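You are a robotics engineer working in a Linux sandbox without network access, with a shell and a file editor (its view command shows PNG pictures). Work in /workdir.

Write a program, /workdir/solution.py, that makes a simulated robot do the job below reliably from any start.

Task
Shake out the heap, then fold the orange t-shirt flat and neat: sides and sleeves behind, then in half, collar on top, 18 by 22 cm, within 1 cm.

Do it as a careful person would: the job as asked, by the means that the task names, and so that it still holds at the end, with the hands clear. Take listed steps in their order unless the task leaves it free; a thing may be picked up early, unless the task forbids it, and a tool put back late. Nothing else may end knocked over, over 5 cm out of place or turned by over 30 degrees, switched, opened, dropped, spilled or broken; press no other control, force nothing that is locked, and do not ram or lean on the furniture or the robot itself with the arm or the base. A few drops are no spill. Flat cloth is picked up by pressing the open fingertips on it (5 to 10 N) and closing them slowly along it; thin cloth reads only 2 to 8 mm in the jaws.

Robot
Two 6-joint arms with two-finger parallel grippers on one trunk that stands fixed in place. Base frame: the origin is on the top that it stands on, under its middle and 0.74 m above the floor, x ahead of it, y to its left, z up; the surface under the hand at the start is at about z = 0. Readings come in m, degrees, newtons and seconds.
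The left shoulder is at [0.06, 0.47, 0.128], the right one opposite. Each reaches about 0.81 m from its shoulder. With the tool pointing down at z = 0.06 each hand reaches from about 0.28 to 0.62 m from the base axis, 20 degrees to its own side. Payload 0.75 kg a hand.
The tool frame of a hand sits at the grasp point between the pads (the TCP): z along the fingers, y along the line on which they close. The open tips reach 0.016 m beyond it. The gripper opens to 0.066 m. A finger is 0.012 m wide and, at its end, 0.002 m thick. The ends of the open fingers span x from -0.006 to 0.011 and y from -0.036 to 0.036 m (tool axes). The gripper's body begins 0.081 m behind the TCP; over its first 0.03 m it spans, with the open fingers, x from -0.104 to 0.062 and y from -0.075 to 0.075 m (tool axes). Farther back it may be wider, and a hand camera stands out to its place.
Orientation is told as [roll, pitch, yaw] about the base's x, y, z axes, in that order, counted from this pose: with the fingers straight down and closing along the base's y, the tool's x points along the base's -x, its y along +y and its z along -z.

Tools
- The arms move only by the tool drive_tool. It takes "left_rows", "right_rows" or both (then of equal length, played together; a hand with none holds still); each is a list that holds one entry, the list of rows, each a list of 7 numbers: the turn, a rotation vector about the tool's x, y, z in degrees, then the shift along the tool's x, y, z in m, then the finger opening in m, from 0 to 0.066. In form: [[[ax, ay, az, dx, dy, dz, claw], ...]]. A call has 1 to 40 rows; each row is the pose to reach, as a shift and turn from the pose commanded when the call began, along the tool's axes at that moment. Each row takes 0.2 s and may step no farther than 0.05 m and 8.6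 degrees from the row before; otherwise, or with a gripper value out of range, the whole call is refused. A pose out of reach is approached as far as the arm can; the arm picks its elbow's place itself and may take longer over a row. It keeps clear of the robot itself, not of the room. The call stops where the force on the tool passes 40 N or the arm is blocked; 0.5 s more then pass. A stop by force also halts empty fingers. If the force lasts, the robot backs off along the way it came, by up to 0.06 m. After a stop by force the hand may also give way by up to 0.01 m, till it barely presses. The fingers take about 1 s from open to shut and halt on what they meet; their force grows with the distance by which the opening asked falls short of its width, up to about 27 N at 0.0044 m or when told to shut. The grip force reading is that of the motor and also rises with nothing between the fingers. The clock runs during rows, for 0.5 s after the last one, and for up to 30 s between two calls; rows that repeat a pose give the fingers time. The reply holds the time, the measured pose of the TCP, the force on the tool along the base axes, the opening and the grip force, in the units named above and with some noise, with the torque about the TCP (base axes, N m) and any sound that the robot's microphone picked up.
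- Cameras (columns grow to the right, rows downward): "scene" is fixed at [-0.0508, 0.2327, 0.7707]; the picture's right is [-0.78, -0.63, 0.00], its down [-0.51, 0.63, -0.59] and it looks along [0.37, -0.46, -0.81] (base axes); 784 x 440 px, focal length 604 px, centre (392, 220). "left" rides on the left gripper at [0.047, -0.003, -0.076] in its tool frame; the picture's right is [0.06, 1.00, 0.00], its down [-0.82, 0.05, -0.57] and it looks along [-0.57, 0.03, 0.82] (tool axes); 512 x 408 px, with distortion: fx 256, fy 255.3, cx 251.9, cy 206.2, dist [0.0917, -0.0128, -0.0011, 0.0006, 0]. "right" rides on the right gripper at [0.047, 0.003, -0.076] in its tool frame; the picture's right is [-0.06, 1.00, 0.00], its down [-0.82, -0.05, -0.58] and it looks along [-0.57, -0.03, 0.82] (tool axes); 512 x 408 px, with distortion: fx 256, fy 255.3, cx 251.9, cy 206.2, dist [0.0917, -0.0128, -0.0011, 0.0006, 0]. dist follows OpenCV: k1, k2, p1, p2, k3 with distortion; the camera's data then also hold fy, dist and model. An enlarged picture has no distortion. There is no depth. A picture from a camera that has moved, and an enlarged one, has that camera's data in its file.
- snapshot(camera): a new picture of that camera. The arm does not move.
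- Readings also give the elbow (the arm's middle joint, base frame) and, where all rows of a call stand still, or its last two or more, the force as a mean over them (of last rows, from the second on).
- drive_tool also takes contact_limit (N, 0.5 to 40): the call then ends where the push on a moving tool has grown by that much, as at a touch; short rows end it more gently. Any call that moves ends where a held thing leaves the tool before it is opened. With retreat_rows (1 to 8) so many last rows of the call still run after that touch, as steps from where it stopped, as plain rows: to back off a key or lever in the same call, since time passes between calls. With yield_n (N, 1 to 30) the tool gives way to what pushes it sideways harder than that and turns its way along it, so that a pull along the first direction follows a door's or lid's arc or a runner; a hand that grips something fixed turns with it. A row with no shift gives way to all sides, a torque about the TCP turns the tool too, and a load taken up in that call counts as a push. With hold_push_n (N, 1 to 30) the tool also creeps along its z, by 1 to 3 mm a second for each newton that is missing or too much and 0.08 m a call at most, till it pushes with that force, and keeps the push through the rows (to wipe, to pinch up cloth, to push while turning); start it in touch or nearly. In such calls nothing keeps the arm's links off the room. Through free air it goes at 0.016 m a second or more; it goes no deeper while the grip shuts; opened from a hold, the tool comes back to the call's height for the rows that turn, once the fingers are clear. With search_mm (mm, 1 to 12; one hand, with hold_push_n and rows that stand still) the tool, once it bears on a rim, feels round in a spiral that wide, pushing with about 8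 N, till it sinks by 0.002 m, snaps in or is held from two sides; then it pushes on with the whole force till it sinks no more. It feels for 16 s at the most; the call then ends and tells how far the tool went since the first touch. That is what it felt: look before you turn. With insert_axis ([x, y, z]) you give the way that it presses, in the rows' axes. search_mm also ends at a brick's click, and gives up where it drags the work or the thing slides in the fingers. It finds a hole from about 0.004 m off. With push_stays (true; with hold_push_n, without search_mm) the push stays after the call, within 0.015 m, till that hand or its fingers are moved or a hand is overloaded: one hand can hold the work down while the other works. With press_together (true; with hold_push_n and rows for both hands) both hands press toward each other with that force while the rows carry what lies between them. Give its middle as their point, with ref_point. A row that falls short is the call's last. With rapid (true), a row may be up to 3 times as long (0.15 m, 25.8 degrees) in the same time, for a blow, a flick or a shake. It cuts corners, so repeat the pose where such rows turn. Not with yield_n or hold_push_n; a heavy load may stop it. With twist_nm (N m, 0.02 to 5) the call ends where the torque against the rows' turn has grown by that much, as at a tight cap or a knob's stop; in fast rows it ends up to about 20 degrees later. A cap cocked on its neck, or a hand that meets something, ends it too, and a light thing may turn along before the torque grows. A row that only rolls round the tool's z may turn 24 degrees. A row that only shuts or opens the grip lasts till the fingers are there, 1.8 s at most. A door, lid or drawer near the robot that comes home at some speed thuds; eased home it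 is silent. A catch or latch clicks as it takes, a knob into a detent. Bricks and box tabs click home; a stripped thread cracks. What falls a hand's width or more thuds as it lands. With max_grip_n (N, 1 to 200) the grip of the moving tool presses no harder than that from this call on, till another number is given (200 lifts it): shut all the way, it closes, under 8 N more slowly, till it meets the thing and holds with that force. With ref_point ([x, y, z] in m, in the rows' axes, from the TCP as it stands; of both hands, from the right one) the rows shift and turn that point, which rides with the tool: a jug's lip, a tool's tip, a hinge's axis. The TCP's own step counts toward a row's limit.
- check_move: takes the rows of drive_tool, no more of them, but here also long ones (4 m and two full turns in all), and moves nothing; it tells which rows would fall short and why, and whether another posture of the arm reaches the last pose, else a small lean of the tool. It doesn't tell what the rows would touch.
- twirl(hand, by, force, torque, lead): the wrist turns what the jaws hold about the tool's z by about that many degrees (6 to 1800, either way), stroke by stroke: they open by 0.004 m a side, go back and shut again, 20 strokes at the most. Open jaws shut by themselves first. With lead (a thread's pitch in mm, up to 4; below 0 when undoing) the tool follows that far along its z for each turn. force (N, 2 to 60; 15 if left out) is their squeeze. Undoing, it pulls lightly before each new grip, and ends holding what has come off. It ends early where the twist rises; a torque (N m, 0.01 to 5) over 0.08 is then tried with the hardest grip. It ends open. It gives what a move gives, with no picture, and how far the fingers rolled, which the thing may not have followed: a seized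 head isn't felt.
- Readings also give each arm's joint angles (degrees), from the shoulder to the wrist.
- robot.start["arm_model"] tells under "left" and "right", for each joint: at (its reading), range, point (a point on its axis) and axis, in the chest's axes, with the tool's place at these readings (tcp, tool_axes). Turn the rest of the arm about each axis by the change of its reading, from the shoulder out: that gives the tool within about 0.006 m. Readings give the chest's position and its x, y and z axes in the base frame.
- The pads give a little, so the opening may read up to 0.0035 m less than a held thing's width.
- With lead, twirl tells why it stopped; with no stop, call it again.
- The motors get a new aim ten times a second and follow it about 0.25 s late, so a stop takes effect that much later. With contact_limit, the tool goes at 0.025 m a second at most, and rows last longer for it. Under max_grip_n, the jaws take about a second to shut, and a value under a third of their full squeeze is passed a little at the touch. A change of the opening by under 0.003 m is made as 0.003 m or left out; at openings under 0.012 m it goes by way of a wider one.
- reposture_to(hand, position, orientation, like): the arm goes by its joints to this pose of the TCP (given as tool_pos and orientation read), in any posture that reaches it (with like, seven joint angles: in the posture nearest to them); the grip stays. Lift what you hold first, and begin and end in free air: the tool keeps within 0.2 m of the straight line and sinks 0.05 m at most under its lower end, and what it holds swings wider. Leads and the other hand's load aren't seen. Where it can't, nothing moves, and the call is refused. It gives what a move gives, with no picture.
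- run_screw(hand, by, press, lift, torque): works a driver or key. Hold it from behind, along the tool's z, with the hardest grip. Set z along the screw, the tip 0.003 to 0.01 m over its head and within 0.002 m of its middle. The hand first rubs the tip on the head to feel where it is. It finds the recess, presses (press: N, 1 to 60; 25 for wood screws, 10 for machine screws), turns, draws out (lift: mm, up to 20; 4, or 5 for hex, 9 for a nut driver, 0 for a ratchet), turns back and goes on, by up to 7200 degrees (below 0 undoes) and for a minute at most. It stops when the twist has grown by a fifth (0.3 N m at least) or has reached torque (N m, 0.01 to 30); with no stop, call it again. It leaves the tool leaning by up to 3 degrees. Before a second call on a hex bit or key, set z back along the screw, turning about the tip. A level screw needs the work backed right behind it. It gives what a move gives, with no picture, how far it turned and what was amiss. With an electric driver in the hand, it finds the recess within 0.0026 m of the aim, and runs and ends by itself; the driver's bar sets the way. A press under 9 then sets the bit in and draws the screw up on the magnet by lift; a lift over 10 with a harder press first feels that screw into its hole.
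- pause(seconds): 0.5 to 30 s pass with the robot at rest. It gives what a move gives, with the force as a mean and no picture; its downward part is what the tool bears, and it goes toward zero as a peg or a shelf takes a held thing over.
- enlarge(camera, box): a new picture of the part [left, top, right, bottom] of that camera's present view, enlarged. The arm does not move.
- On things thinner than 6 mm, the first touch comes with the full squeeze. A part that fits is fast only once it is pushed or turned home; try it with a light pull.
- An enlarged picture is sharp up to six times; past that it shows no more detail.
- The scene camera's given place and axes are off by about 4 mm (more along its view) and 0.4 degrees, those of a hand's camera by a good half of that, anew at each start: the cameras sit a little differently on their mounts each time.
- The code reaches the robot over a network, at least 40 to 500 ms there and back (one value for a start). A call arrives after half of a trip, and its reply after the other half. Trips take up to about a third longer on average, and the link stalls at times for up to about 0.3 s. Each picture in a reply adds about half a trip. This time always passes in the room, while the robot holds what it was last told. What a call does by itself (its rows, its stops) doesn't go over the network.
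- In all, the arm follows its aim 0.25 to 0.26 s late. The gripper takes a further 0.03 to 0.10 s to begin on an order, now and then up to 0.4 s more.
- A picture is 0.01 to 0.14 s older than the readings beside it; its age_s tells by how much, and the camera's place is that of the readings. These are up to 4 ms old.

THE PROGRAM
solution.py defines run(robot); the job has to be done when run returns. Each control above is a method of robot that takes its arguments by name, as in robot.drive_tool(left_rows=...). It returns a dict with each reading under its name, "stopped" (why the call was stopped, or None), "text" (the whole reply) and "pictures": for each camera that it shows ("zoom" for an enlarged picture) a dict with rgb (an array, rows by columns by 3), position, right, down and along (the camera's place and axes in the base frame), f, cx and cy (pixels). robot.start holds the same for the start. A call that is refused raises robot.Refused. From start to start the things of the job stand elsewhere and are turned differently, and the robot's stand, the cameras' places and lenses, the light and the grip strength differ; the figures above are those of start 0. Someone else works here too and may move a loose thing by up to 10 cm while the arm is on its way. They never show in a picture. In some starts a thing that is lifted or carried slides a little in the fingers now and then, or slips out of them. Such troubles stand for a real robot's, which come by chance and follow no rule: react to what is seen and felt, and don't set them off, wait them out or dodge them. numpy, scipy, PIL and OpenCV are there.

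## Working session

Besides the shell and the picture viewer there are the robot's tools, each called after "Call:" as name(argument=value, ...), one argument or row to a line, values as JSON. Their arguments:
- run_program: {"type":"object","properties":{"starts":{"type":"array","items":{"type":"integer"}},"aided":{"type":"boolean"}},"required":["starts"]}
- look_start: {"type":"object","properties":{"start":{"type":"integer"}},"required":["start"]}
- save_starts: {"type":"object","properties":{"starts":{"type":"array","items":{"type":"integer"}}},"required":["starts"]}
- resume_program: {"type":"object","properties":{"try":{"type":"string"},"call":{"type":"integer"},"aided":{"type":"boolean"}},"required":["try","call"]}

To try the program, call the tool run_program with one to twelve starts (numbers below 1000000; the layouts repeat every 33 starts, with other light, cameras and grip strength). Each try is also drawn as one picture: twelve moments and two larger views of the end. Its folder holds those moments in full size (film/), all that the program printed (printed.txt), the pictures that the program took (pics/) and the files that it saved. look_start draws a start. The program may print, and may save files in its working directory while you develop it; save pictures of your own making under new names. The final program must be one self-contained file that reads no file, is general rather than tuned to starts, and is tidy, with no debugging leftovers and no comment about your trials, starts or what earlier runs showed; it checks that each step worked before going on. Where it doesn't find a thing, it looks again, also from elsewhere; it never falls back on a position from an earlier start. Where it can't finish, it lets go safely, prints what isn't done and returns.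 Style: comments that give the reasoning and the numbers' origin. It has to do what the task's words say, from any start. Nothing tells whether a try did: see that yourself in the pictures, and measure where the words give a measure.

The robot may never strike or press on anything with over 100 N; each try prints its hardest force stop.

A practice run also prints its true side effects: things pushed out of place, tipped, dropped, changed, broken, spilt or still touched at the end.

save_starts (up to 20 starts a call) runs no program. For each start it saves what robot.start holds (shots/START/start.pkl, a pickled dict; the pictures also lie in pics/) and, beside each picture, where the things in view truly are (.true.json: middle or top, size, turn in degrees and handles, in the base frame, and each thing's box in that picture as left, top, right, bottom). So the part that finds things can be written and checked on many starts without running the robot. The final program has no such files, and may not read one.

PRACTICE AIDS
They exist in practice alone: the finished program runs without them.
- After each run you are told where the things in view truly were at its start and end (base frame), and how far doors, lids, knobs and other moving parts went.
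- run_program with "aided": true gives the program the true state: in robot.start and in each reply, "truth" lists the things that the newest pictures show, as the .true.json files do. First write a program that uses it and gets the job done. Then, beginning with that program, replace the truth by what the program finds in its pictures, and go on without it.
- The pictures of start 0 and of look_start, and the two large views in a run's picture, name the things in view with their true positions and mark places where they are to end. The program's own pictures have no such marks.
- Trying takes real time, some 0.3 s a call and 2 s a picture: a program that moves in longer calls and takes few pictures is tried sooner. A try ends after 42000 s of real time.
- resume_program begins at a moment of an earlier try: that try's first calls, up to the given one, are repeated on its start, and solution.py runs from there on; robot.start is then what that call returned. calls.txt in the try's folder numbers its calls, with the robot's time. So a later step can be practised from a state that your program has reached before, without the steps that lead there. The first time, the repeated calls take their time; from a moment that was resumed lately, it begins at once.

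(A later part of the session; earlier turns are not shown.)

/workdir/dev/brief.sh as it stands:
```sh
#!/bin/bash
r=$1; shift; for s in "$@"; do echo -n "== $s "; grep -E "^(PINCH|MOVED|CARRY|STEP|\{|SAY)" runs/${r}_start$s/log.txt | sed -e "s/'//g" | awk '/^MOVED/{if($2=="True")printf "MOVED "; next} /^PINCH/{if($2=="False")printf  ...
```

```bash
cd /workdir; cat src/a_kin.py src/b_cal.py
```

```text
import copy

import cv2
import numpy as np
from scipy import ndimage, optimize

SIDES = ("left", "right")
SIGN = {"left": 1.0, "right": -1.0}       # the side of the base's y axis that an arm stands on
JOINTS = [0, 1, 3, 4, 5, 6]               # the third of the seven listed joints is a dummy
TIP = 0.016                               # the fingertips reach this far beyond the TCP
WIDE = 0.066                              # the fingers' full opening
UP = np.array([0.0, 0.0, 1.0])


class Unfinished(Exception):
    """The job cannot be taken further; the text says what is missing."""


# ---------------------------------------------------------------- geometry

def unit(v):
    v = np.asarray(v, float)
    return v / max(np.linalg.norm(v), 1e-12)


def rotation(vector):
    return cv2.Rodrigues(np.asarray(vector, float))[0]


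def rotation_vector(R):
    return cv2.Rodrigues(np.ascontiguousarray(R))[0].ravel()


def pose(position, R):
    T = np.eye(4)
    T[:3, :3], T[:3, 3] = R, position
    return T


def attitude(roll, pitch, yaw):
    """Tool axes for an orientation as the robot tells it, in degrees."""
    a, b, c = np.radians([roll, pitch, yaw])
    return rotation([0, 0, c]) @ rotation([0, b, 0]) @ rotation([a, 0, 0]) @ np.diag([-1.0, 1.0, -1.0])


def gap(A, B):
    """Distance (m) and angle (degrees) between two poses."""
    turn = rotation_vector(A[:3, :3].T @ B[:3, :3])
    return np.linalg.norm(A[:3, 3] - B[:3, 3]), np.degrees(np.linalg.norm(turn))


def between(A, B, share):
    """A pose on the way from A to B, with the fingertips on a straight line."""
    R = A[:3, :3] @ rotation(share * rotation_vector(A[:3, :3].T @ B[:3, :3]))
    return pose(tips(A) + share * (tips(B) - tips(A)) - TIP * R[:, 2], R)


def tips(T):
    return T[:3, 3] + TIP * T[:3, 2]


def shifted(T, by):
    return pose(T[:3, 3] + by, T[:3, :3])


def body(T):
    """The corners of the gripper's body at that pose, by its stated extents."""
    corners = [(x, y, z) for x in (-0.104, 0.062) for y in (-0.075, 0.075) for z in (-0.081, -0.111)]
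    return np.array(corners) @ T[:3, :3].T + T[:3, 3]


class Arm:
    """One arm's kinematics from robot.start. Joint angles are in radians.

    `offset` is what the true joint angles have beyond the readings; Calibration finds it.
    """

    def __init__(self, start, side):
        model, chest = start["arm_model"][side], np.array(start["chest position"])
        self.rest = np.radians(model["at"])[JOINTS]
        self.points = np.array(model["point"])[JOINTS] + chest
        self.axes = np.array([unit(a) for a in np.array(model["axis"])[JOINTS]])
        u, _, vt = np.linalg.svd(np.array(model["tool_axes"]).T)
        self.tool = pose(np.array(model["tcp"]) + chest, u @ vt)
        self.shoulder = self.points[1]
        self.offset = np.zeros(6)
        # Keep 3 degrees off the joints' ends, and the elbow at 28 degrees or more:
        # it is straight at 11, where a small step of the tool needs a large one of the joints.
        self.low, self.high = np.radians(np.array(model["range"])[JOINTS] + [3.0, -3.0]).T
        self.low[2] = np.radians(28.0)

    def chain(self, q):
        """The tool's pose, and each joint's point and axis."""
        T, points, axes = np.eye(4), np.empty((6, 3)), np.empty((6, 3))
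        for j in range(6):
            points[j] = T[:3, :3] @ self.points[j] + T[:3, 3]
            axes[j] = T[:3, :3] @ self.axes[j]
            R = rotation(self.axes[j] * (q[j] - self.rest[j]))
            T = T @ pose(self.points[j] - R @ self.points[j], R)
        return T @ self.tool, points, axes

    def read_pose(self, q):
        return self.chain(q)[0]

    def true_pose(self, q):
        return self.chain(q + self.offset)[0]

    def solve(self, goal, q, true=True):
        """Joint readings near q that put the fingertips where goal has them, or None.

        Where a joint is at its end the tool leans instead, by choice about the line on which the
        jaws close, as that keeps both tips level, but not till its body comes near the table.
        """
        offset, q = self.offset if true else 0.0, np.clip(q, self.low, self.high)
        W = goal[:3, :3] @ np.diag([0.02, 0.005, 0.02]) @ goal[:3, :3].T
        for _ in range(30):
            T, points, axes = self.chain(q + offset)
            error = np.r_[tips(goal) - tips(T), W @ rotation_vector(goal[:3, :3] @ T[:3, :3].T)]
            J = np.vstack([np.cross(axes, tips(T) - points).T, W @ axes.T])
            step = np.linalg.solve(J.T @ J + 1e-6 * np.eye(6), J.T @ error)
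            bounds = np.maximum(self.low - q, -0.25), np.minimum(self.high - q, 0.25)
            if (step < bounds[0]).any() or (step > bounds[1]).any():
                step = optimize.lsq_linear(1e3 * J, 1e3 * error, bounds, method="bvls").x
            if np.abs(step).max() < 3e-4:
                break
            q = q + step
        return q if np.linalg.norm(error[:3]) < 0.002 and body(T)[:, 2].min() > 0.015 else None

    def reach(self, goal, true=True):
        """Joint readings for goal in the usual posture (elbow up, wrist bent down), or None."""
        out = goal[:2, 3] - self.shoulder[:2]
        handed = -np.sign(self.axes[0][2])            # 1 where the waist turns clockwise
        waist = -handed * np.arctan2(out[1], out[0])
        yaw = np.arctan2(-goal[0, 1], goal[1, 1])
        roll = (waist + handed * yaw + np.pi) % (2 * np.pi) - np.pi
        return self.solve(goal, np.clip([waist, 0.2, 1.4, 0.0, 1.3, roll], self.low, self.high), true)


# ---------------------------------------------------------------- pictures

class Grid:
    """A map of the table top: rows run along -x, columns along -y."""

    def __init__(self, cell, x=(0.03, 0.63), y=(-0.42, 0.42)):
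        self.cell, self.corner = cell, np.array([x[1], y[1]])
        self.shape = (round((x[1] - x[0]) / cell), round((y[1] - y[0]) / cell))
        self.xy = self.place(np.moveaxis(np.indices(self.shape), 0, -1))

    def place(self, index):
        return self.corner - self.cell * np.asarray(index, float)

    def index(self, xy):
        return (self.corner - np.asarray(xy, float)) / self.cell

    def at(self, image, xy):
        index = np.moveaxis(self.index(xy), -1, 0)
        return ndimage.map_coordinates(image.astype(np.float32), index.reshape(2, -1), order=1).reshape(index.shape[1:])


def disc(radius):
    size = 2 * max(1, round(radius)) + 1
    return cv2.getStructuringElement(cv2.MORPH_ELLIPSE, (size, size))


def blur(image, sigma, weight=None):
    if weight is None:
        return cv2.GaussianBlur(image.astype(np.float32), (0, 0), sigma)
    return blur(image * weight, sigma) / (blur(weight, sigma) + 1e-6)


class View:
    """One picture, with its camera's place as read and as calibrated."""

    def __init__(self, camera, picture, q=None):
        self.camera, self.q = camera, q
        self.rgb = np.ascontiguousarray(picture["rgb"], np.uint8)
        self.focal = np.array([picture["f"], picture.get("fy", picture["f"])])
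        self.centre = np.array([picture["cx"], picture["cy"]])
        self.dist = np.array(picture["dist"] if picture.get("dist") is not None else np.zeros(5), float)
        u, _, vt = np.linalg.svd(np.array([picture[k] for k in ("right", "down", "along")]).T)
        self.read = pose(picture["position"], u @ vt)
        self.true = self.read.copy()
        self.own = np.zeros(6)                  # this view's small turn and shift beyond the arm's offsets
        self.clear = np.ones(self.rgb.shape[:2], np.uint8)

    def mask_fingers(self, tool, opening=WIDE):
        """Each open finger covers a wedge from its tip down to a corner of the picture."""
        for side in (-1, 1):
            tip = self.pixel(tool[:3, :3] @ [0.008, side * (opening / 2 - 0.004), TIP + 0.003] + tool[:3, 3], self.read)
            wedge = np.array([[0, -8], [300, 12], [300, 400], [105, 400], [-3, 30]]) * [side, 1] + tip
            cv2.fillPoly(self.clear, [np.round(wedge).astype(np.int32)], 0)

    def pixel(self, points, T=None):
        T = self.true if T is None else T
        local = (np.asarray(points, np.float32) - T[:3, 3].astype(np.float32)) @ T[:3, :3].astype(np.float32)
        depth = np.maximum(local[..., 2], 1e-3)
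        x, y = np.clip(local[..., 0] / depth, -1.5, 1.5), np.clip(local[..., 1] / depth, -1.5, 1.5)
        k1, k2, p1, p2, k3 = self.dist.astype(np.float32)
        r2 = x * x + y * y
        bend = 1 + r2 * (k1 + r2 * (k2 + r2 * k3))
        bent = np.stack([x * bend + 2 * p1 * x * y + p2 * (r2 + 2 * x * x),
                         y * bend + p1 * (r2 + 2 * y * y) + 2 * p2 * x * y], -1)
        return (self.centre - 0.5 + self.focal * bent).astype(np.float32)

    def rays(self, points):
        """Directions, in the camera's axes, in which it sees these points."""
        return (points - self.true[:3, 3]) @ self.true[:3, :3]

    def on_table(self, grid, height=0.0):
        """The picture laid on the map at that height (one or one a cell), and where it is usable."""
        uv = self.pixel(np.dstack([grid.xy, np.broadcast_to(height, grid.shape)]))
        rgb = cv2.remap(self.rgb, uv, None, cv2.INTER_LINEAR, borderMode=cv2.BORDER_REPLICATE)
        return rgb.astype(np.float32), cv2.remap(self.clear, uv, None, cv2.INTER_NEAREST) > 0


def redness(rgb):
    """log(red / blue): about 0.7 on the wood, 1.2 on the shirt and 0 on the robot."""
    return np.log((rgb[..., 0] + 3) / (rgb[..., 2] + 3))


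def texture(rgb, usable, cell):
    """Detail between 1.5 and 6 mm (weave, grain, crumbs, seams) at an even contrast."""
    robot = (blur(redness(rgb), 1.0) < 0.25) & (rgb[..., 1] < 215)
    robot = cv2.morphologyEx(robot.astype(np.uint8), cv2.MORPH_OPEN, disc(0.004 / cell))
    weight = cv2.erode((usable & (robot == 0)).astype(np.uint8), disc(0.005 / cell)).astype(np.float32)
    light = np.log(rgb[..., 1] + 10)
    fine = max(0.0013, 0.8 * cell) / cell
    detail = blur(light, fine, weight) - blur(light, 4 * fine, weight)
    return weight * detail / np.sqrt(blur(detail ** 2, 5 * fine, weight) + 0.004 ** 2), weight


def orange_blob(view, grid):
    """The largest patch that is clearly redder than the wood round it, or None."""
    rgb, usable = view.on_table(grid)
    red = blur(redness(rgb), 1.0)
    usable = usable & (red > 0.1)
    if usable.sum() * grid.cell ** 2 < 0.05:
        return None
    terms = np.dstack([np.ones(grid.shape), grid.xy, blur(np.log(rgb[..., 1] + 10), 0.03 / grid.cell, usable)])
    wood = usable
    for _ in range(4):
        over = red - terms @ np.linalg.lstsq(terms[wood], red[wood], rcond=None)[0]
        wood = usable & (over < 0.1) & (over > -0.2)
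    blob = cv2.morphologyEx((usable & (over > 0.25)).astype(np.uint8), cv2.MORPH_OPEN, disc(1))
    labels, count = ndimage.label(cv2.morphologyEx(blob, cv2.MORPH_CLOSE, disc(0.02 / grid.cell)))
    if count == 0:
        return None
    blob = ndimage.binary_fill_holes(labels == 1 + np.argmax(np.bincount(labels.ravel())[1:]))
    return blob if blob.sum() * grid.cell ** 2 > 0.004 else None


# ---------------------------------------------------------------- calibration

class Calibration:
    """Finds the joints' offsets and the cameras' seats from pictures of the same table.

    The readings put a hand's camera up to 6 degrees wrong, or 5 cm on the table. A constant offset
    in each joint explains nearly all of it, and all views must agree on where the wood's grain lies.
    Unknowns: for each hand 6 offsets and its camera's turn and shift; then the scene camera's.
    """

    FIRST = {"left": 0, "right": 12, "scene": 24}
    OWN = np.r_[np.radians([0.15] * 3), [0.0005] * 3]       # play that differs from view to view

    def __init__(self, arms):
        self.arms = arms
        # The spreads are the robot's stated errors. The joints that lift the arm can be off by
        # little, or the fingertips would be centimetres off rather than millimetres.
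        hand = np.r_[np.radians([2.5, 1.0, 1.0, 5.0, 2.0, 3.0]), np.radians([0.2] * 3), [0.0016] * 3]
        scene = np.r_[np.radians([0.35] * 3), [0.004, 0.004, 0.008]]
        self.mean = np.zeros(30)
        self.information = np.diag(np.r_[hand, hand, scene] ** -2.0)

    def place(self, view, x=None):
        """Sets the view's true pose; returns how it turns and shifts with each unknown."""
        x = self.mean if x is None else x
        first, T, slope = self.FIRST[view.camera], view.read, np.zeros((6, 30))
        if view.camera != "scene":
            arm = self.arms[view.camera]
            tool, points, axes = arm.chain(view.q + x[first:first + 6])
            T = tool @ np.linalg.inv(arm.read_pose(view.q)) @ T
            slope[:, first:first + 6] = np.vstack([axes.T, np.cross(axes, T[:3, 3] - points).T])
            first += 6
        slope[:3, first:first + 3] = slope[3:, first + 3:first + 6] = T[:3, :3]
        T = T @ pose(x[first + 3:first + 6], rotation(x[first:first + 3]))
        view.true = pose(T[:3, 3] + view.own[3:], rotation(view.own[:3]) @ T[:3, :3])
        return slope

    def adjust(self, views, matches, x):
        """Least squares, robust to wrong matches. Returns the unknowns and their information.

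        A match is (view a, view b, rays in a, rays in b, height, its doubt, covariance on the map).
        """
        size = 30 + 6 * len(views)
        prior = np.zeros((size, size))
        prior[:30, :30] = self.information
        prior[30:, 30:] = np.diag(np.tile(self.OWN, len(views)) ** -2.0)
        for width in (6.0, 3.0, 2.0, 1.5, 1.5):
            slopes = np.zeros((len(views), 6, size))
            for k, view in enumerate(views):
                slopes[k, :, :30] = self.place(view, x)
                slopes[k, :, 30 + 6 * k:36 + 6 * k] = np.eye(6)
            H = prior.copy()
            g = prior @ np.concatenate([x - self.mean] + [view.own for view in views])
            for a, b, rays_a, rays_b, height, doubt, covariance in matches:
                (spot_a, lean_a, J_a), (spot_b, lean_b, J_b) = (
                    self.footprint(views[a], rays_a, height), self.footprint(views[b], rays_b, height))
                parallax = (lean_a - lean_b) * doubt[:, None]
                W = np.linalg.inv(covariance + parallax[:, :, None] * parallax[:, None, :])
                miss, J = spot_a - spot_b, np.concatenate([J_a, -J_b], 2)
                W /= (1 + np.einsum("ni,nij,nj->n", miss, W, miss) / width ** 2)[:, None, None]
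                both, JW = np.vstack([slopes[a], slopes[b]]), np.einsum("nik,nij->njk", J, W)
                H += both.T @ np.einsum("njk,njl->kl", JW, J) @ both
                g += both.T @ np.einsum("njk,nj->k", JW, miss)
            step = -np.linalg.solve(H, g)
            x = x + step[:30]
            for k, view in enumerate(views):
                view.own = view.own + step[30 + 6 * k:36 + 6 * k]
        for view in views:
            self.place(view, x)
        return x, np.linalg.inv(np.linalg.inv(H)[:30, :30])

    @staticmethod
    def footprint(view, rays, height):
        """Where rays meet a height, their lean, and how that spot moves with the camera."""
        rays = rays @ view.true[:3, :3].T
        arm = rays * ((height - view.true[2, 3]) / rays[:, 2])[:, None]
        lean = rays[:, :2] / rays[:, 2:]
        flatten = np.concatenate([np.broadcast_to(np.eye(2), (len(rays), 2, 2)), -lean[:, :, None]], 2)
        return view.true[:2, 3] + arm[:, :2], lean, np.concatenate([np.cross(arm[:, None], flatten), flatten], 2)

    def blob_matches(self, views):
        """The heap's middle as one rough point that all views share, about 4 cm up."""
        grid, rays = Grid(0.004, (-0.02, 0.62)), {}
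        for k, view in enumerate(views):
            blob = orange_blob(view, grid)
            if blob is not None and view.on_table(grid)[1][ndimage.binary_dilation(blob, iterations=2)].mean() > 0.97:
                rays[k] = view.rays(np.r_[grid.xy[blob].mean(0), 0.0][None])
        doubt = np.eye(2)[None] * 0.012 ** 2 * max(1, len(rays) / 2)
        return [(a, b, rays[a], rays[b], np.array([0.04]), np.array([0.01]), doubt) for a in rays for b in rays if a < b]

    def patch_matches(self, views, cell, search, cloth):
        """Matches patches of grain or weave between all pairs of views; cloth tells where that lies."""
        grid = Grid(cell, (0.04, 0.58))
        maps = [texture(*view.on_table(grid), cell) for view in views]
        half, span = 11, round(search / cell)
        full = [cv2.blur(weight, (2 * half + 1,) * 2) for _, weight in maps]
        rim = half + span
        spots = np.mgrid[rim:grid.shape[0] - rim:2 * half, rim:grid.shape[1] - rim:2 * half].reshape(2, -1).T
        matches = []
        for a in range(len(views)):
            for b in range(a + 1, len(views)):
                found = []
                for r, c in spots[(full[a][tuple(spots.T)] > 0.95) & (full[b][tuple(spots.T)] > 0.8)]:
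                    score = cv2.matchTemplate(maps[b][0][r - rim:r + rim + 1, c - rim:c + rim + 1],
                                              maps[a][0][r - half:r + half + 1, c - half:c + half + 1],
                                              cv2.TM_CCORR_NORMED)
                    peak = sharp_peak(score)
                    if peak is not None:
                        found.append((r, c, *(peak[0] - span), *peak[1].ravel()))
                if found:
                    found = np.array(found)
                    here, there = grid.place(found[:, :2]), grid.place(found[:, :2] + found[:, 2:4])
                    on_cloth = cloth(here) | cloth(there)
                    matches.append((a, b, views[a].rays(np.c_[here, np.zeros(len(here))]),
                                    views[b].rays(np.c_[there, np.zeros(len(here))]),
                                    np.where(on_cloth, 0.008, 0.0), np.where(on_cloth, 0.03, 0.0003),
                                    found[:, 4:].reshape(-1, 2, 2) * cell ** 2 * len(views) / 2))
        return matches

    def update(self, views, first):
        """Registers the views of one look and keeps what they tell. Returns the number of matches."""
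        x = self.mean
        for view in views:
            self.place(view)
        rough = self.blob_matches(views) if first else []
        if rough:
            x, _ = self.adjust(views, rough, x)
        levels = [(0.003, 0.036), (0.003, 0.018), (0.002, 0.010)] if first else []
        for cell, search in levels + [(0.0015, 0.006)]:
            grid = Grid(0.004)
            blobs = [blob for blob in (orange_blob(view, grid) for view in views) if blob is not None]
            near = cv2.dilate((sum(blobs, np.zeros(grid.shape)) >= 2).astype(np.uint8), disc(4))
            matches = self.patch_matches(views, cell, search, lambda xy: grid.at(near, xy) > 0.5)
            x, information = self.adjust(views, matches + (rough if search > 0.015 else []), x)
        self.mean, self.information = x, information
        for side, arm in self.arms.items():
            arm.offset = x[self.FIRST[side]:self.FIRST[side] + 6].copy()
        return sum(len(match[2]) for match in matches)


def sharp_peak(score):
    """The best match to a fraction of a cell, with its covariance; grain fixes one direction only."""
    r, c = np.unravel_index(np.argmax(score), score.shape)
    if not (0 < r < len(score) - 1 and 0 < c < score.shape[1] - 1 and 0.45 < score[r, c] < 0.999):
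        return None
    s = score[r - 1:r + 2, c - 1:c + 2].astype(float)
    mixed = (s[0, 2] + s[2, 0] - s[0, 0] - s[2, 2]) / 4
    a, d = 2 * s[1, 1] - s[0, 1] - s[2, 1] + 0.002, 2 * s[1, 1] - s[1, 0] - s[1, 2] + 0.002
    if a * d - mixed ** 2 < 1e-5:
        return None
    spread = np.array([[d, -mixed], [-mixed, a]]) / (a * d - mixed ** 2)
    shift = np.clip(spread @ [s[2, 1] - s[0, 1], s[1, 2] - s[1, 0]] / 2, -1, 1)
    return shift + [r, c], spread * 0.06 * (1.1 - s[1, 1]) + 0.02 * np.eye(2)
```

```bash
cd /workdir; cat src/c_move.py src/d_see.py src/e_eyes.py; cat dev/harness.py dev/watch.py dev/mk.sh; ls dev
```

```text
# ---------------------------------------------------------------- moving

FIRM = 0.0017                             # a pinch that reads less holds only the tip of a pleat
SAG = 0.012                               # the soft joints leave the tool this far below its aim


class OutOfReach(Exception):
    """A planned path has a pose that an arm cannot take; nothing has moved."""


class Hands:
    """Both arms. Takes true poses, and keeps the joint angles last commanded, as rows start there."""

    def __init__(self, robot):
        self.robot, self.state = robot, robot.start
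        self.arms = {side: Arm(robot.start, side) for side in SIDES}
        self.aim = {side: self.joints(side) for side in SIDES}
        self.opening = {side: WIDE for side in SIDES}
        self.unsure = set(SIDES)                # the hands whose commanded pose is only guessed

    def joints(self, side):
        return np.radians(self.state[f"{side}_joint angles"])[JOINTS]

    def read(self, side):
        return pose(self.state[f"{side}_tool_pos"], attitude(*self.state[f"{side}_orientation"]))

    def where(self, side):
        arm, q = self.arms[side], self.joints(side)
        return arm.true_pose(q) @ np.linalg.inv(arm.read_pose(q)) @ self.read(side)

    def aimed(self, side):
        return self.arms[side].true_pose(self.aim[side])

    def holds(self, side):
        """Shut on nothing, the jaws read 0; a pinch of the shirt reads 2 mm or more."""
        return self.opening[side] == 0 and self.state[f"{side}_width"] > 0.0008

    def drive(self, paths, **options):
        """Plays lists of (joint angles, opening). Returns False if they were cut short."""
        for first in range(0, len(next(iter(paths.values()))), 40):
            rows = {}
            for side, path in paths.items():
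                arm, path = self.arms[side], path[first:first + 40]
                back = np.linalg.inv(arm.read_pose(self.aim[side]))
                steps = [(back @ arm.read_pose(q), opening) for q, opening in path]
                rows[f"{side}_rows"] = [[[*np.degrees(rotation_vector(T[:3, :3])).tolist(), *T[:3, 3].tolist(), float(opening)]
                                         for T, opening in steps]]
                self.aim[side], self.opening[side] = path[-1]
            self.state = self.robot.drive_tool(**rows, **options)
            if self.state["stopped"] or "as far as the arm can" in self.state["text"]:
                self.aim.update({side: self.joints(side) for side in paths})
                self.unsure |= set(paths)
                return False
        return True

    def lines(self, routes, pace=0.04, turn=8.0):
        """Rows along straight legs; routes has for each hand as many (pose, opening) as there are legs."""
        paths = {side: [] for side in routes}
        q = {side: self.aim[side] for side in routes}
        for leg in zip(*routes.values()):
            legs = {side: (self.arms[side].true_pose(q[side]), *end) for side, end in zip(routes, leg)}
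            count = max(1, max(int(np.ceil(max(np.divide(gap(A, B), (pace, turn))) - 0.01)) for A, B, _ in legs.values()))
            for k in range(count):
                ends = {side: self.arms[side].solve(between(A, B, (k + 1) / count), q[side]) for side, (A, B, _) in legs.items()}
                for side, steps in self.steps(q, ends, 1.15 * pace, turn + 0.3).items():
                    paths[side] += [(step, legs[side][2]) for step in steps]
                q = ends
        return paths

    def steps(self, starts, ends, pace, turn):
        """Even steps of the joints, as few as keep each row within that length and turn."""
        if any(q is None for q in ends.values()):
            raise OutOfReach()
        for count in range(1, 120):
            paths = {side: np.linspace(starts[side], q, count + 1) for side, q in ends.items()}
            poses = [[self.arms[side].read_pose(q) for q in path] for side, path in paths.items()]
            if all(np.less(gap(A, B), (pace, turn)).all() for path in poses for A, B in zip(path, path[1:])):
                break
        return {side: path[1:] for side, path in paths.items()}

    def follow(self, routes, pace=0.04, turn=8.0, **options):
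        return self.drive(self.lines(routes, pace, turn), **options)

    def home_in(self, goals, opening):
        """One more leg, aimed past the goals by as much as the soft joints now fall short."""
        short = {side: np.clip(tips(self.aimed(side)) - tips(self.where(side)), -0.012, 0.012) for side in goals}
        return self.follow({side: [(shifted(T, short[side]), opening)] for side, T in goals.items()}, 0.025)

    def travel(self, goals, opening=WIDE, true=True):
        """Through free air by the joints, which stay in range all the way; a last row lets them settle."""
        ends = {side: self.arms[side].reach(goal, true) for side, goal in goals.items()}
        paths = self.steps(self.aim, ends, 0.048, 8.3)
        return self.drive({side: [(q, opening) for q in (*path, path[-1])] for side, path in paths.items()})

    def nearest(self, side, goal):
        """The pose that the arm takes for goal, with whatever lean it needs."""
        q = self.arms[side].reach(goal)
        if q is None:
            raise OutOfReach()
        return self.arms[side].true_pose(q)

    def place(self, side, position, orientation):
        """Goes to a pose as read, whatever was commanded before."""
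        q = self.arms[side].reach(pose(position, attitude(*orientation)), true=False)
        self.state = self.robot.reposture_to(hand=side, position=list(position), orientation=list(orientation),
                                             like=np.insert(np.degrees(q), 2, 0.0).tolist())
        self.aim[side] = self.joints(side) if self.state["stopped"] else q
        if not self.state["stopped"]:
            self.unsure.discard(side)

    def shut(self, slides):
        """Closes the jaws over a second while each tool slides so far; returns what they then read."""
        self.follow({side: [(shifted(self.aimed(side), share * np.r_[slide, 0.0]), (1 - share) * self.opening[side])
                            for share in (0.2, 0.4, 0.6, 0.8, 1.0, 1.0, 1.0)] for side, slide in slides.items()},
                    max_grip_n=25)
        for _ in range(4):                      # the gripper is sometimes late
            if all(not self.holds(side) or self.state[f"{side}_finger_force"] > 6 for side in slides):
                break
            self.follow({side: [(self.aimed(side), 0.0)] * 2 for side in slides})
        return {side: self.state[f"{side}_width"] for side in slides}

    def let_go(self, sides, opening=0.03, ease=0.0, strokes=None):
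        """Opens only so far that the fingers push no cloth aside, easing off by so much; then rises.

        A stroke before that lays down the pleat which stood between the jaws.
        """
        self.follow({side: [(shifted(self.aimed(side), ease * UP), opening)] for side in sides})
        if strokes:
            self.follow({side: [(shifted(self.aimed(side), strokes[side]), opening)] for side in sides}, 0.01)
        self.follow({side: [(shifted(self.aimed(side), 0.09 * UP), opening)] for side in sides}, 0.03)

    def view(self, camera):
        picture = self.robot.snapshot(camera=camera)["pictures"][camera]
        if camera == "scene":
            return View(camera, picture)
        view = View(camera, picture, self.joints(camera))
        view.mask_fingers(self.read(camera), self.state[f"{camera}_width"])
        return view


def across(v):
    """The level direction a quarter turn to the left of v."""
    return np.array([-v[1], v[0]])


def grip(xy, height, facing, lean=(0.0, 0.0)):
    """The tool's pose with the middle of its fingertips at that place and height.

    The camera looks toward facing, and the jaws close across that. The fingers point down, then
    lean toward the direction of lean by its length in degrees.
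    """
    y = np.r_[across(unit(facing)), 0.0]
    R = rotation(np.radians([lean[1], -lean[0], 0.0])) @ np.array([np.cross(y, -UP), y, -UP]).T
    return pose(np.r_[xy, height] - TIP * R[:, 2], R)


def apart(A, B):
    """Whether the grippers' bodies keep 0.01 m from each other at these poses."""
    ways = [unit(np.r_[way[:2], 0.0]) for way in (tips(A) - tips(B), A[:3, 0], A[:3, 1], B[:3, 0], B[:3, 1])]
    a, b = (body(T) @ np.transpose(ways) for T in (A, B))
    return np.maximum(a.min(0) - b.max(0), b.min(0) - a.max(0)).max() > 0.01


def turned(v, degrees):
    return np.cos(np.radians(degrees)) * v + np.sin(np.radians(degrees)) * across(v)


def swing(a, b, height, landing, facing, leans, yaw=0.0):
    """Poses that turn cloth over from a to b like a page, going from one lean to the other.

    The way rises steeply, so that the cloth hangs, and sinks at 35 degrees, so that it stays taut.
    Slack let down from above would bunch, and leave the crease to chance. All poses but the last,
    which the hands home in on, allow for the sag: a pleat that scrapes along would ruck the cloth below.
    """
    way = np.linalg.norm(b - a)
    return [grip(a + t * (b - a), min(0.008 + 2 * t * way, height, landing + 0.7 * (1 - t) * way) + SAG * (t < 1),
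                 turned(facing, t * yaw), (1 - t) * leans[0] + t * leans[1])
            for t in (0.02, 0.1, 0.25, 0.45, 0.65, 0.8, 0.92, 1.0)]


# ---------------------------------------------------------------- seeing the shirt

MAP = Grid(0.002, (0.03, 0.60), (-0.402, 0.402))
CLOTH = 0.004                             # the height of the shirt's edge over the table
POLE = 0.045                              # the radius of the trunk's foot


def grown(mask, metres):
    return cv2.dilate(mask.astype(np.uint8), disc(metres / MAP.cell)) > 0


def shrunk(mask, metres):
    return ~grown(~mask, metres)


def opened(mask, metres):
    """Without the parts narrower than twice that."""
    return grown(shrunk(mask, metres), metres)


def closed(mask, metres):
    """With the gaps narrower than twice that filled."""
    count = round(metres / MAP.cell) + 1
    return shrunk(grown(np.pad(mask, count), metres), metres)[count:-count, count:-count]


def largest(mask):
    labels, count = ndimage.label(mask)
    return labels == 1 + np.argmax(np.bincount(labels.ravel())[1:]) if count else mask


def hull(mask):
    filled = np.zeros(mask.shape, np.uint8)
    if mask.any():
        cv2.fillConvexPoly(filled, cv2.convexHull(cv2.findNonZero(mask.astype(np.uint8))), 1)
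    return filled > 0


def wood_levels(colour, free):
    """The wood's colour, carried on smoothly under the shirt; None if too little wood shows."""
    colour, free = colour[1::3, 1::3], free[1::3, 1::3]
    x, y = np.moveaxis(MAP.xy[1::3, 1::3] - [0.3, 0.0], -1, 0)
    terms = np.dstack([np.ones(x.shape), x, y, x * x, x * y, y * y])
    if free.sum() < 150:
        return None

    def trend(values, wood):
        return terms @ np.linalg.solve(terms[wood].T @ terms[wood] + np.diag([0, 0.1, 0.1, 0.02, 0.02, 0.02]),
                                       terms[wood].T @ values[wood])

    # The shirt has less blue than the wood, so the palest cells are wood.
    yellow = colour[..., 0]
    wood = free & (yellow < np.percentile(yellow[free], 20) + 0.13)
    for _ in range(4):
        over = yellow - trend(yellow, wood)
        wood = free & (over < 0.08) & (over > -0.25)
        if wood.sum() < 50:
            return None
    smooth = trend(colour, wood)
    smooth += blur((colour - smooth) * wood[..., None], 4) / (blur(wood, 4)[..., None] + 0.02)
    return cv2.resize(smooth.astype(np.float32), MAP.shape[::-1])


def shirt_score(view, near, height=CLOTH):
    """For each cell 0 on wood, about 1 on the shirt and nan where hidden; and where it is white."""
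    rgb, clear = view.on_table(MAP, height)
    r, g, b = np.moveaxis(blur(np.log(rgb + 3), 0.6), -1, 0)
    colour = np.dstack([g - b, r - g, g])
    grey = grown(shrunk(r - b < 0.2, 0.004), 0.010)
    wood = wood_levels(colour, clear & ~grey & ~near)
    if wood is None:
        return np.full(MAP.shape, np.nan, np.float32), np.zeros(MAP.shape, bool)
    yellow, red, light = np.moveaxis(colour - wood, -1, 0)
    # log(green / blue) is 0.33 higher on the shirt, less where glare pales both. In strong light
    # the shirt's red and green reach the picture's ceiling: it is then brighter and less red.
    blown = 1.3 * np.clip(-red, 0, 0.15) * np.clip(light / 0.08, 0, 1)
    blown += near * np.clip(light - 0.05, 0, 0.18) * np.clip((0.10 - red) / 0.06, 0, 1)
    blown *= np.clip((np.exp(r) - 225) / 20, 0, 1)
    score = (np.maximum(yellow, 0) + blown) / np.clip(0.9 * wood[..., 0], 0.2, 0.33)
    white = clear & (r - b < 0.3) & (yellow + red < -0.15) & (light > -0.05)
    return np.where(clear & ~grey, score, np.nan).astype(np.float32), white


def relief(views):
    """The cloth's height in each cell: that at which the views agree best on its mottled weave."""
    heights, middle = np.arange(-0.002, 0.056, 0.002), 0.012
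    maps = [np.dstack(texture(*view.on_table(MAP, middle), MAP.cell)) for view in views]
    agreement = []
    for height in heights:
        total, squares, count = np.zeros((3, *MAP.shape), np.float32)
        for view, layers in zip(views, maps):
            # From one height to another, a view's map grows about the spot under its camera.
            scale = (view.true[2, 3] - height) / (view.true[2, 3] - middle)
            warp = np.c_[scale * np.eye(2), (1 - scale) * MAP.index(view.true[:2, 3])[::-1]]
            detail, weight = cv2.split(cv2.warpAffine(layers, warp, MAP.shape[::-1]))
            total, squares, count = total + detail, squares + detail ** 2, count + weight
        agreement.append(blur((total ** 2 - squares) / np.maximum(count * (count - 1), 1), 0.005 / MAP.cell))
    weight = np.exp((np.array(agreement) - np.max(agreement, 0)) / 0.01)
    return cv2.medianBlur((np.tensordot(heights, weight, 1) / weight.sum(0)).astype(np.float32), 5)


def steepness(views):
    """How sharply the colour changes from cell to cell: under 0.03 on wood, over 0.05 at the shirt's rim."""
    total, count = 0.0, 0.0
    for view in views:
        rgb, clear = view.on_table(MAP, CLOTH)
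        r, g, b = np.moveaxis(blur(np.log(rgb + 3), 0.8), -1, 0)
        clear = shrunk(clear & ~shrunk(r - b < 0.2, 0.004), 0.008)
        total = total + clear * sum(np.hypot(*np.gradient(layer)) for layer in (g - b, r - g, 0.3 * g))
        count = count + clear
    return total / np.maximum(count, 1)


class Sight:
    """The shirt's footprint and height from several views.

    A single view smears what is high over the table behind it, so a cell counts as shirt only if
    two views in three show it so. Each round finds what the rim encloses; the next keeps that out
    of the wood's model, and in the end the shirt is looked for there alone.
    """

    def __init__(self, views):
        near, steep = np.zeros(MAP.shape, bool), steepness(views)
        rim = opened(steep > max(0.036, 1.5 * np.median(steep)), 0.002)
        foot = np.linalg.norm(MAP.xy, axis=2) < POLE + 0.015
        for number in range(3):
            scores, white = map(np.array, zip(*(shirt_score(view, hull(near) if number == 1 else near) for view in views)))
            seen = np.isfinite(scores).sum(0)
            ranked = np.sort(np.nan_to_num(scores, nan=9.0), 0)
            self.score = np.where(seen >= 2, np.take_along_axis(ranked, seen[None] // 3, 0)[0], 0.0)
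            if number < 2:
                sure = largest(opened(self.score > 0.6, 0.004))
                near = opened(ndimage.binary_fill_holes(closed(rim | sure | foot, 0.004)) & ~foot, 0.006)
                near = grown(ndimage.binary_propagation(sure & near, mask=near), 0.004)
        # A blurred edge lies where the score is half of what the cloth beside it has.
        level = np.clip(0.5 * cv2.dilate(blur(self.score, 1.0), disc(0.008 / MAP.cell)), 0.22, 0.6)
        cloth = largest(closed(opened(near & (self.score > level), 0.004), 0.006))
        self.white = opened(white.sum(0) >= np.maximum(2, seen), 0.004) & near & closed(cloth, 0.05)
        self.mask = ndimage.binary_fill_holes(cloth | (grown(self.white, 0.012) & closed(cloth, 0.05)))
        self.near, self.area = near, self.mask.sum() * MAP.cell ** 2
        self.height = relief(views) * self.mask


class Eyes:
    """Surveys of the table with both hands' cameras and the scene camera."""

    # Places and orientations of the left hand, mirrored for the right: as high as the wrist's range
    # allows, and such that the fingers hide another part of the table each time.
    STANDS = [((0.20, 0.30, 0.355), (0, 6, -70)), ((0.20, 0.14, 0.38), (-20, 12, 0)),
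              ((0.33, 0.13, 0.31), (-15, 10, 0)), ((0.42, 0.17, 0.27), (0, 0, -115))]

    def __init__(self, hands):
        self.hands, self.calibration, self.calibrated = hands, Calibration(hands.arms), False

    def stand(self, number, side, aside=0.0):
        position, orientation = self.STANDS[number]
        return (np.add(position, (0, aside, 0)) * (1, SIGN[side], 1),
                np.multiply(orientation, (SIGN[side], 1, SIGN[side])))

    def go(self, number, aside=0.0):
        goals = {side: self.stand(number, side, aside) for side in SIDES}
        self.hands.travel({side: pose(p, attitude(*o)) for side, (p, o) in goals.items()}, true=False)
        for side in sorted(self.hands.unsure):
            self.hands.place(side, *goals[side])

    def look(self):
        """Surveys the table; if that shows no shirt, again from farther out to the sides."""
        for aside in (0.0, 0.05, 0.10):
            self.views = []
            for number in range(len(self.STANDS)):
                self.go(number, aside)
                self.views += [self.hands.view(camera) for camera in SIDES + ("scene",) * (number == 0)]
            self.matches = self.calibration.update(self.views, not self.calibrated or aside > 0)
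            self.calibrated, self.sight = True, Sight(self.views)
            if self.sight.area > 0.012:         # less than half of what the heap covers
                return self.sight
        raise Unfinished("the shirt is not to be seen")

    def moved(self):
        """Whether the scene camera now shows the shirt elsewhere than at the last look.

        The arms' shadows change its colours, but the fine detail of its rim, seams and weave
        matches best unshifted unless it has moved.
        """
        then, now = next(view for view in self.views if view.camera == "scene"), self.hands.view("scene")
        now.true, span = then.true, round(0.12 / MAP.cell)
        old, new = (texture(*view.on_table(MAP, CLOTH), MAP.cell)[0] for view in (then, now))
        match = cv2.matchTemplate(np.pad(new, span), old * grown(self.sight.mask, 0.004), cv2.TM_CCORR)
        shift = np.subtract(np.unravel_index(match.argmax(), match.shape), span) * MAP.cell
        return np.linalg.norm(shift) > 0.007
# development only: logging proxy, state for resuming, pictures
import os, re, time, pickle, warnings, traceback
warnings.simplefilter('ignore')
np.set_printoptions(precision=3,suppress=True,linewidth=220)
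START=int(re.search(r'start(\d+)',os.getcwd()).group(1)) if re.search(r'start(\d+)',os.getcwd()) else -1
def log(*a):
    with open('log.txt','a') as f: print(*a,file=f)
class Proxy:
    def __init__(s,robot):
        s._r=robot; s.start=robot.start; s.Refused=robot.Refused; s.n=0; s.hands=None; s.eyes=None; s.truth=robot.start.get('truth'); s.T0=time.time(); s.arm_start=robot.start
    def __getattr__(s,name):
        f=getattr(s._r,name)
        def call(**kw):
            t0=time.time(); r=f(**kw); s.n+=1
            if r.get('truth'): s.truth=r['truth']
            if 'left_tool_pos' in r:
                h=s.hands; opts={k:v for k,v in kw.items() if not k.endswith('_rows')}
                n=max([len(v[0]) for k,v in kw.items() if k.endswith('_rows')]+[0])
                log(f"#{s.n} {name} rows={n} {opts if name=='drive_tool' else ''} t={r['time']} real={time.time()-t0:.0f}/{time.time()-s.T0:.0f} stopped={r['stopped']}", *[l[:150] for l in r['text'].split('\n') if 'reach' in l or 'sound' in l][:2])
                if h is not None:
                    old=h.state; h.state=r
                    for side in SIDES:
                        if name!='drive_tool' or side+'_rows' in kw:
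                            log(f"    {side[0]} tips {tips(h.where(side))*1000} off {((tips(h.where(side))-tips(h.aimed(side)))*1000).round(1)} F {r[side+'_force']} w {r[side+'_width']} {r[side+'_finger_force']} lag {np.degrees(h.aim[side]-h.joints(side)).round(1)}")
                    h.state=old
                    with open('moves.pkl','ab') as g: pickle.dump((s.n,kw,{k:v for k,v in r.items() if k!='pictures'},dict(h.aim)),g)
                    if s.eyes is not None:
                        os.makedirs('state',exist_ok=True); c=s.eyes.calibration
                        pickle.dump(dict(start={k:v for k,v in s.arm_start.items() if k!='pictures'},state={k:v for k,v in r.items() if k!='pictures'},aim=h.aim,opening=h.opening,mean=c.mean,information=c.information,calibrated=s.eyes.calibrated),open(f'state/{s.n}.pkl','wb'))
            return r
        return call
def setup(robot,resume=None):
    P=Proxy(robot)
    if 'arm_model' not in robot.start:
        st=pickle.load(open(f'/workdir/runs/{resume[0]}/state/{resume[1]}.pkl','rb')); P.start=P.arm_start=st['start']; P.n=resume[1]
    hands=Hands(P); eyes=Eyes(hands); P.hands=hands; P.eyes=eyes
    if 'arm_model' not in robot.start:
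        hands.state,hands.aim,hands.opening=st['state'],st['aim'],st['opening']
        c=eyes.calibration; c.mean,c.information,eyes.calibrated=st['mean'],st['information'],st['calibrated']
        for side,arm in hands.arms.items(): arm.offset=c.mean[c.FIRST[side]:c.FIRST[side]+6].copy()
    return P,hands,eyes
def fused(views,grid=None,height=None):
    grid=grid or MAP
    st=np.array([np.where(u[...,None],r*(150/np.median(v.rgb[::4,::4,1])),np.nan) for v in views for r,u in [v.on_table(grid,CLOTH if height is None else height)]])
    st[np.broadcast_to((redness(st)<0.12)[...,None]&(st[...,1:2]<150),st.shape)]=np.nan
    return np.clip(np.nan_to_num(np.nanmedian(st,0))*0.9,0,255).astype(np.uint8)
def keep(P,eyes,sight,tag,marks=()):
    name=f'look{P.n:03d}_{tag}'
    pickle.dump(dict(views=[dict(v.__dict__,rgb=cv2.imencode('.png',v.rgb)[1],clear=cv2.imencode('.png',v.clear)[1]) for v in eyes.views],truth=P.truth),open(name+'.pkl','wb'))
    im=fused(eyes.views).copy()
    c,_=cv2.findContours(sight.mask.astype(np.uint8),cv2.RETR_EXTERNAL,cv2.CHAIN_APPROX_NONE)
    for k in c: im[k[::3,0,1],k[::3,0,0]]=(0,0,255)
    for x in (0.1,0.2,0.3,0.4,0.5):
        for y in (-0.3,-0.2,-0.1,0,0.1,0.2,0.3):
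            r,cc=MAP.index((x,y)).round().astype(int); im[r,cc-1:cc+2]=im[r-1:r+2,cc]=(0,90,0)
    for m in marks: cv2.circle(im,tuple(MAP.index(m[:2]).round().astype(int)[::-1].tolist()),3,(0,255,0),1)
    if P.truth:
        t=P.truth[0]
        for m in list(t['own_corners'])+[t['neck']]: cv2.circle(im,tuple(MAP.index(m[:2]).round().astype(int)[::-1].tolist()),2,(255,0,255),-1)
        log('   truth',{k:t[k] for k in t if k not in('name','box')})
    cv2.putText(im,f"{START} {name} {'open' if P.truth and P.truth[0].get('lies_open') else ''}",(3,12),0,0.45,(0,0,0))
    cv2.imwrite(name+'.png',im[:,:,::-1]); log(f'   {name} area {sight.area:.4f} matches {eyes.matches} offsets',*[np.degrees(a.offset).round(1) for a in eyes.hands.arms.values()])
def load_look(path):
    d=pickle.load(open(path,'rb')); vs=[]
    for e in d['views']:
        v=View.__new__(View); v.__dict__=dict(e,rgb=cv2.imdecode(e['rgb'],-1),clear=cv2.imdecode(e['clear'],-1)); vs.append(v)
    return vs,d['truth']

def spy(obj,name,tag):
    f=getattr(obj,name)
    def g(*a,**k):
        r=f(*a,**k); log(tag,min(r.values())>FIRM if isinstance(r,dict) else r,[obj.state[s+'_width'] for s in SIDES] if hasattr(obj,'state') else ''); return r
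    setattr(obj,name,g)
def watch(P,hands,eyes,job):
    spy(hands,'shut','PINCH'); spy(eyes,'moved','MOVED'); spy(job.folder,'carry','CARRY')
    f=job.choose
    def choose(sight):
        step='fail'
        try:
            step=f(sight); return step
        finally:
            tag='fail' if step=='fail' else 'end' if step is None else step[0].__name__+(step[2][0] if len(step)>2 and isinstance(step[2],str) else '')
            keep(P,eyes,sight,tag)
            try:
                F=Layout(sight); us=np.arange(0.02,0.42,0.04)
                log('STEP',tag,f'half {F.half:.3f} len {F.length:.3f} crooked {F.crooked:.3f} at',F.origin,f'turn {np.degrees(np.arcsin(F.u[1])):.1f} over',*[round(F.overhang(s),3) for s in SIDES],'size',F.size(),'white',int(sight.white.sum()),'rect',np.array(sorted(cv2.minAreaRect(F.points.astype(np.float32))[1])))
                log('EDGES',*[(F.edge(s,us)*1000).round().astype(int) for s in SIDES],'top',(F.top(np.linspace(0.07,-0.07,5))*1000).round().astype(int),'hem',(F.hem(np.linspace(0.07,-0.07,5))*1000).round().astype(int))
            except Exception: log(traceback.format_exc())
    job.choose=choose
#!/bin/bash
# usage: mk.sh experiment.py  -> solution.py = src + harness + experiment
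cd /workdir; (echo "import os; os.environ['OPENBLAS_NUM_THREADS']='1'"; cat src/*.py dev/harness.py dev/watch.py "$@") > solution.py; python3 -c "import solution"
ba0.py
ba1.py
ba2.py
base0.py
brief.sh
cls.py
corner.py
dry.py
edges.py
flap.py
halfan.py
halfgrip.py
hall.py
harness.py
height.py
hemview.py
kin.py
legs.py
lib.py
mk.sh
mont.py
movedtest.py
offs.py
opens.py
openview.py
scores.py
segall.py
segcmp.py
steps.py
strips.py
tops.py
views.py
vis.py
watch.py
x1.py
x10.py
x11.py
x12.py
x13.py
x2.py
x3.py
x4.py
x5.py
x6.py
x7.py
x8.py
x9.py
zoom.py
```

```bash
cd /workdir; cat dev/lib.py; ls runs/023_start70/look*; cat dev/opens.py; cat dev/openview.py; bash dev/brief.sh 023 52 56 | cut -c1-220
```

```text
import glob, sys, pickle, time
sys.path.insert(0,'/workdir/dev')
for _f in sorted(glob.glob('/workdir/src/*.py')): exec(compile(open(_f).read(),_f,'exec'))
from vis import grid as tile
np.set_printoptions(precision=3,suppress=True,linewidth=190)
def mkview(d):
    h=d['cam']
    if h=='scene': return View(h,d['pic'])
    v=View(h,d['pic'],np.radians(d['read'][h+'_joint angles'])[JOINTS]); v.mask_fingers(pose(d['read'][h+'_tool_pos'],attitude(*d['read'][h+'_orientation']))); return v
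def u8(a): return np.clip(a,0,255).astype(np.uint8)
def cm(v,lo,hi): return cv2.applyColorMap(u8((np.nan_to_num(v,nan=lo)-lo)/(hi-lo)*255),cv2.COLORMAP_TURBO)[:,:,::-1].copy()
exec(open('/workdir/dev/harness.py').read())
def sight_of(f):
    import os
    c='/tmp/sights/'+f.replace('/','_'); os.makedirs('/tmp/sights',exist_ok=True)
    if not os.path.exists(c): pickle.dump(Sight(load_look(f)[0]).__dict__,open(c,'wb'))
    s=Sight.__new__(Sight); s.__dict__=pickle.load(open(c,'rb')); return s
runs/023_start70/look015_shake_out.pkl
runs/023_start70/look015_shake_out.png
runs/023_start70/look044_open_collar.pkl
runs/023_start70/look044_open_collar.png
runs/023_start70/look071_spread_sleeves.pkl
runs/023_start70/look071_spread_sleeves.png
runs/023_start70/look101_pull_shoulders.pkl
runs/023_start70/look101_pull_shoulders.png
runs/023_start70/look131_pull_hem.pkl
runs/023_start70/look131_pull_hem.png
runs/023_start70/look161_fold_sidel.pkl
runs/023_start70/look161_fold_sidel.png
runs/023_start70/look192_fold_sider.pkl
runs/023_start70/look192_fold_sider.png
runs/023_start70/look223_fold_half.pkl
runs/023_start70/look223_fold_half.png
runs/023_start70/look254_end.pkl
runs/023_start70/look254_end.png
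import sys,re,glob,numpy as np
np.set_printoptions(linewidth=220,suppress=True,precision=3)
for d in sys.argv[1:]:
    txt=open(d+'/log.txt').read(); steps=[m for m in re.finditer(r'^STEP (\w+) half (\S+) len (\S+) crooked \S+ at \[(.*?)\]',txt,re.M)]
    for a,b in zip(steps,steps[1:]):
        if a[1]!='open_collar': continue
        seg=txt[a.end():b.start()]
        calls=re.findall(r'#(\d+) drive_tool rows=(\d+) (\{.*?\}).*\n +l tips \[(.*?)\].* F \[(.*?)\] w (\S+) .*\n +r tips \[(.*?)\].* F \[(.*?)\] w (\S+) ',seg)
        k=next((i for i,c in enumerate(calls) if 'max_grip' in c[2]),None)
        if k is None: continue
        z=lambda c:f"{float(c[3].split()[2]):4.1f}/{float(c[6].split()[2]):4.1f}"
        w=' '.join(f'{float(c[5])*1000:.1f}/{float(c[8])*1000:.1f}' for c in calls[k:k+6] if float(c[5])<0.02)
        print(d[5:].replace('start',''),'z',z(calls[k-1]),z(calls[k]),'Fz',calls[k-1][4].split(',')[2],calls[k-1][7].split(',')[2],'| len',a[3],b[3],f'dx {float(b[4].split()[0])-float(a[4].split()[0]):+.3f}','| w',w)
import sys,re; sys.path.insert(0,'/workdir/dev')
from lib import *
ims=[]
for n in sys.argv[2:]:
    r,s=n.split('_'); d=f'runs/{r}_start{s}'; f=sorted(glob.glob(d+'/look*open_collar.pkl'))[0]; vs,t=load_look(f); S=Sight(vs); L=Layout(S)
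    g=Grid(0.001,(0.20,0.44),(-0.27,0.25))
    if sys.argv[1]=='h': im=cm(MAP.at(S.height,g.xy),0,0.03)
    else:
        im=fused(vs,g,0.01); Lm=im[...,1].astype(np.float32); im=u8(im*0.9+(1.5*(Lm-blur(Lm,0.012/g.cell)))[...,None])
    for side in SIDES:
        u=L.seam(side,0.105); k=SIGN[side]
        for du,c in ((0,(255,255,255)),(0.022-0.023,(0,0,255)),(0.022+0.023,(0,0,255))):
            cv2.circle(im,tuple(g.index(L.xy(u+du,k*0.105)).round().astype(int)[::-1].tolist()),3,c,-1)
    cv2.putText(im,n,(3,14),0,0.5,(255,255,255)); ims.append(im)
tile(ims,3)
== 52 {drop: .0, half_arc: .085}
SH(.077 .206 [.419,.056] 36.2°) O(.156 .303 [.543,-.026] 4.2°) CF O(.158 .302 [.528,-.023] 3.9°) CF O(.158 .302 [.516,-.015] 1.1°) CF O(.157 .296 [.504,-.017] .5°) stretch(.144 .317 [.377,-.024] -1.9°) stretch(.131 .357 
== 56 {drop: .0, half_arc: .085}
SH(.077 .204 [.412,-.03] 37.6°) O(.155 .314 [.546,-.024] 8.5°) EMPTY[.0,.0025] CF O(.158 .303 [.53,-.032] 1.6°) CF stretch(.159 .290 [.521,-.029] 9.8°) O(.157 .295 [.553,-.003] .7°) CF O(.153 .289 [.536,-.002] -.9°) CF O
```

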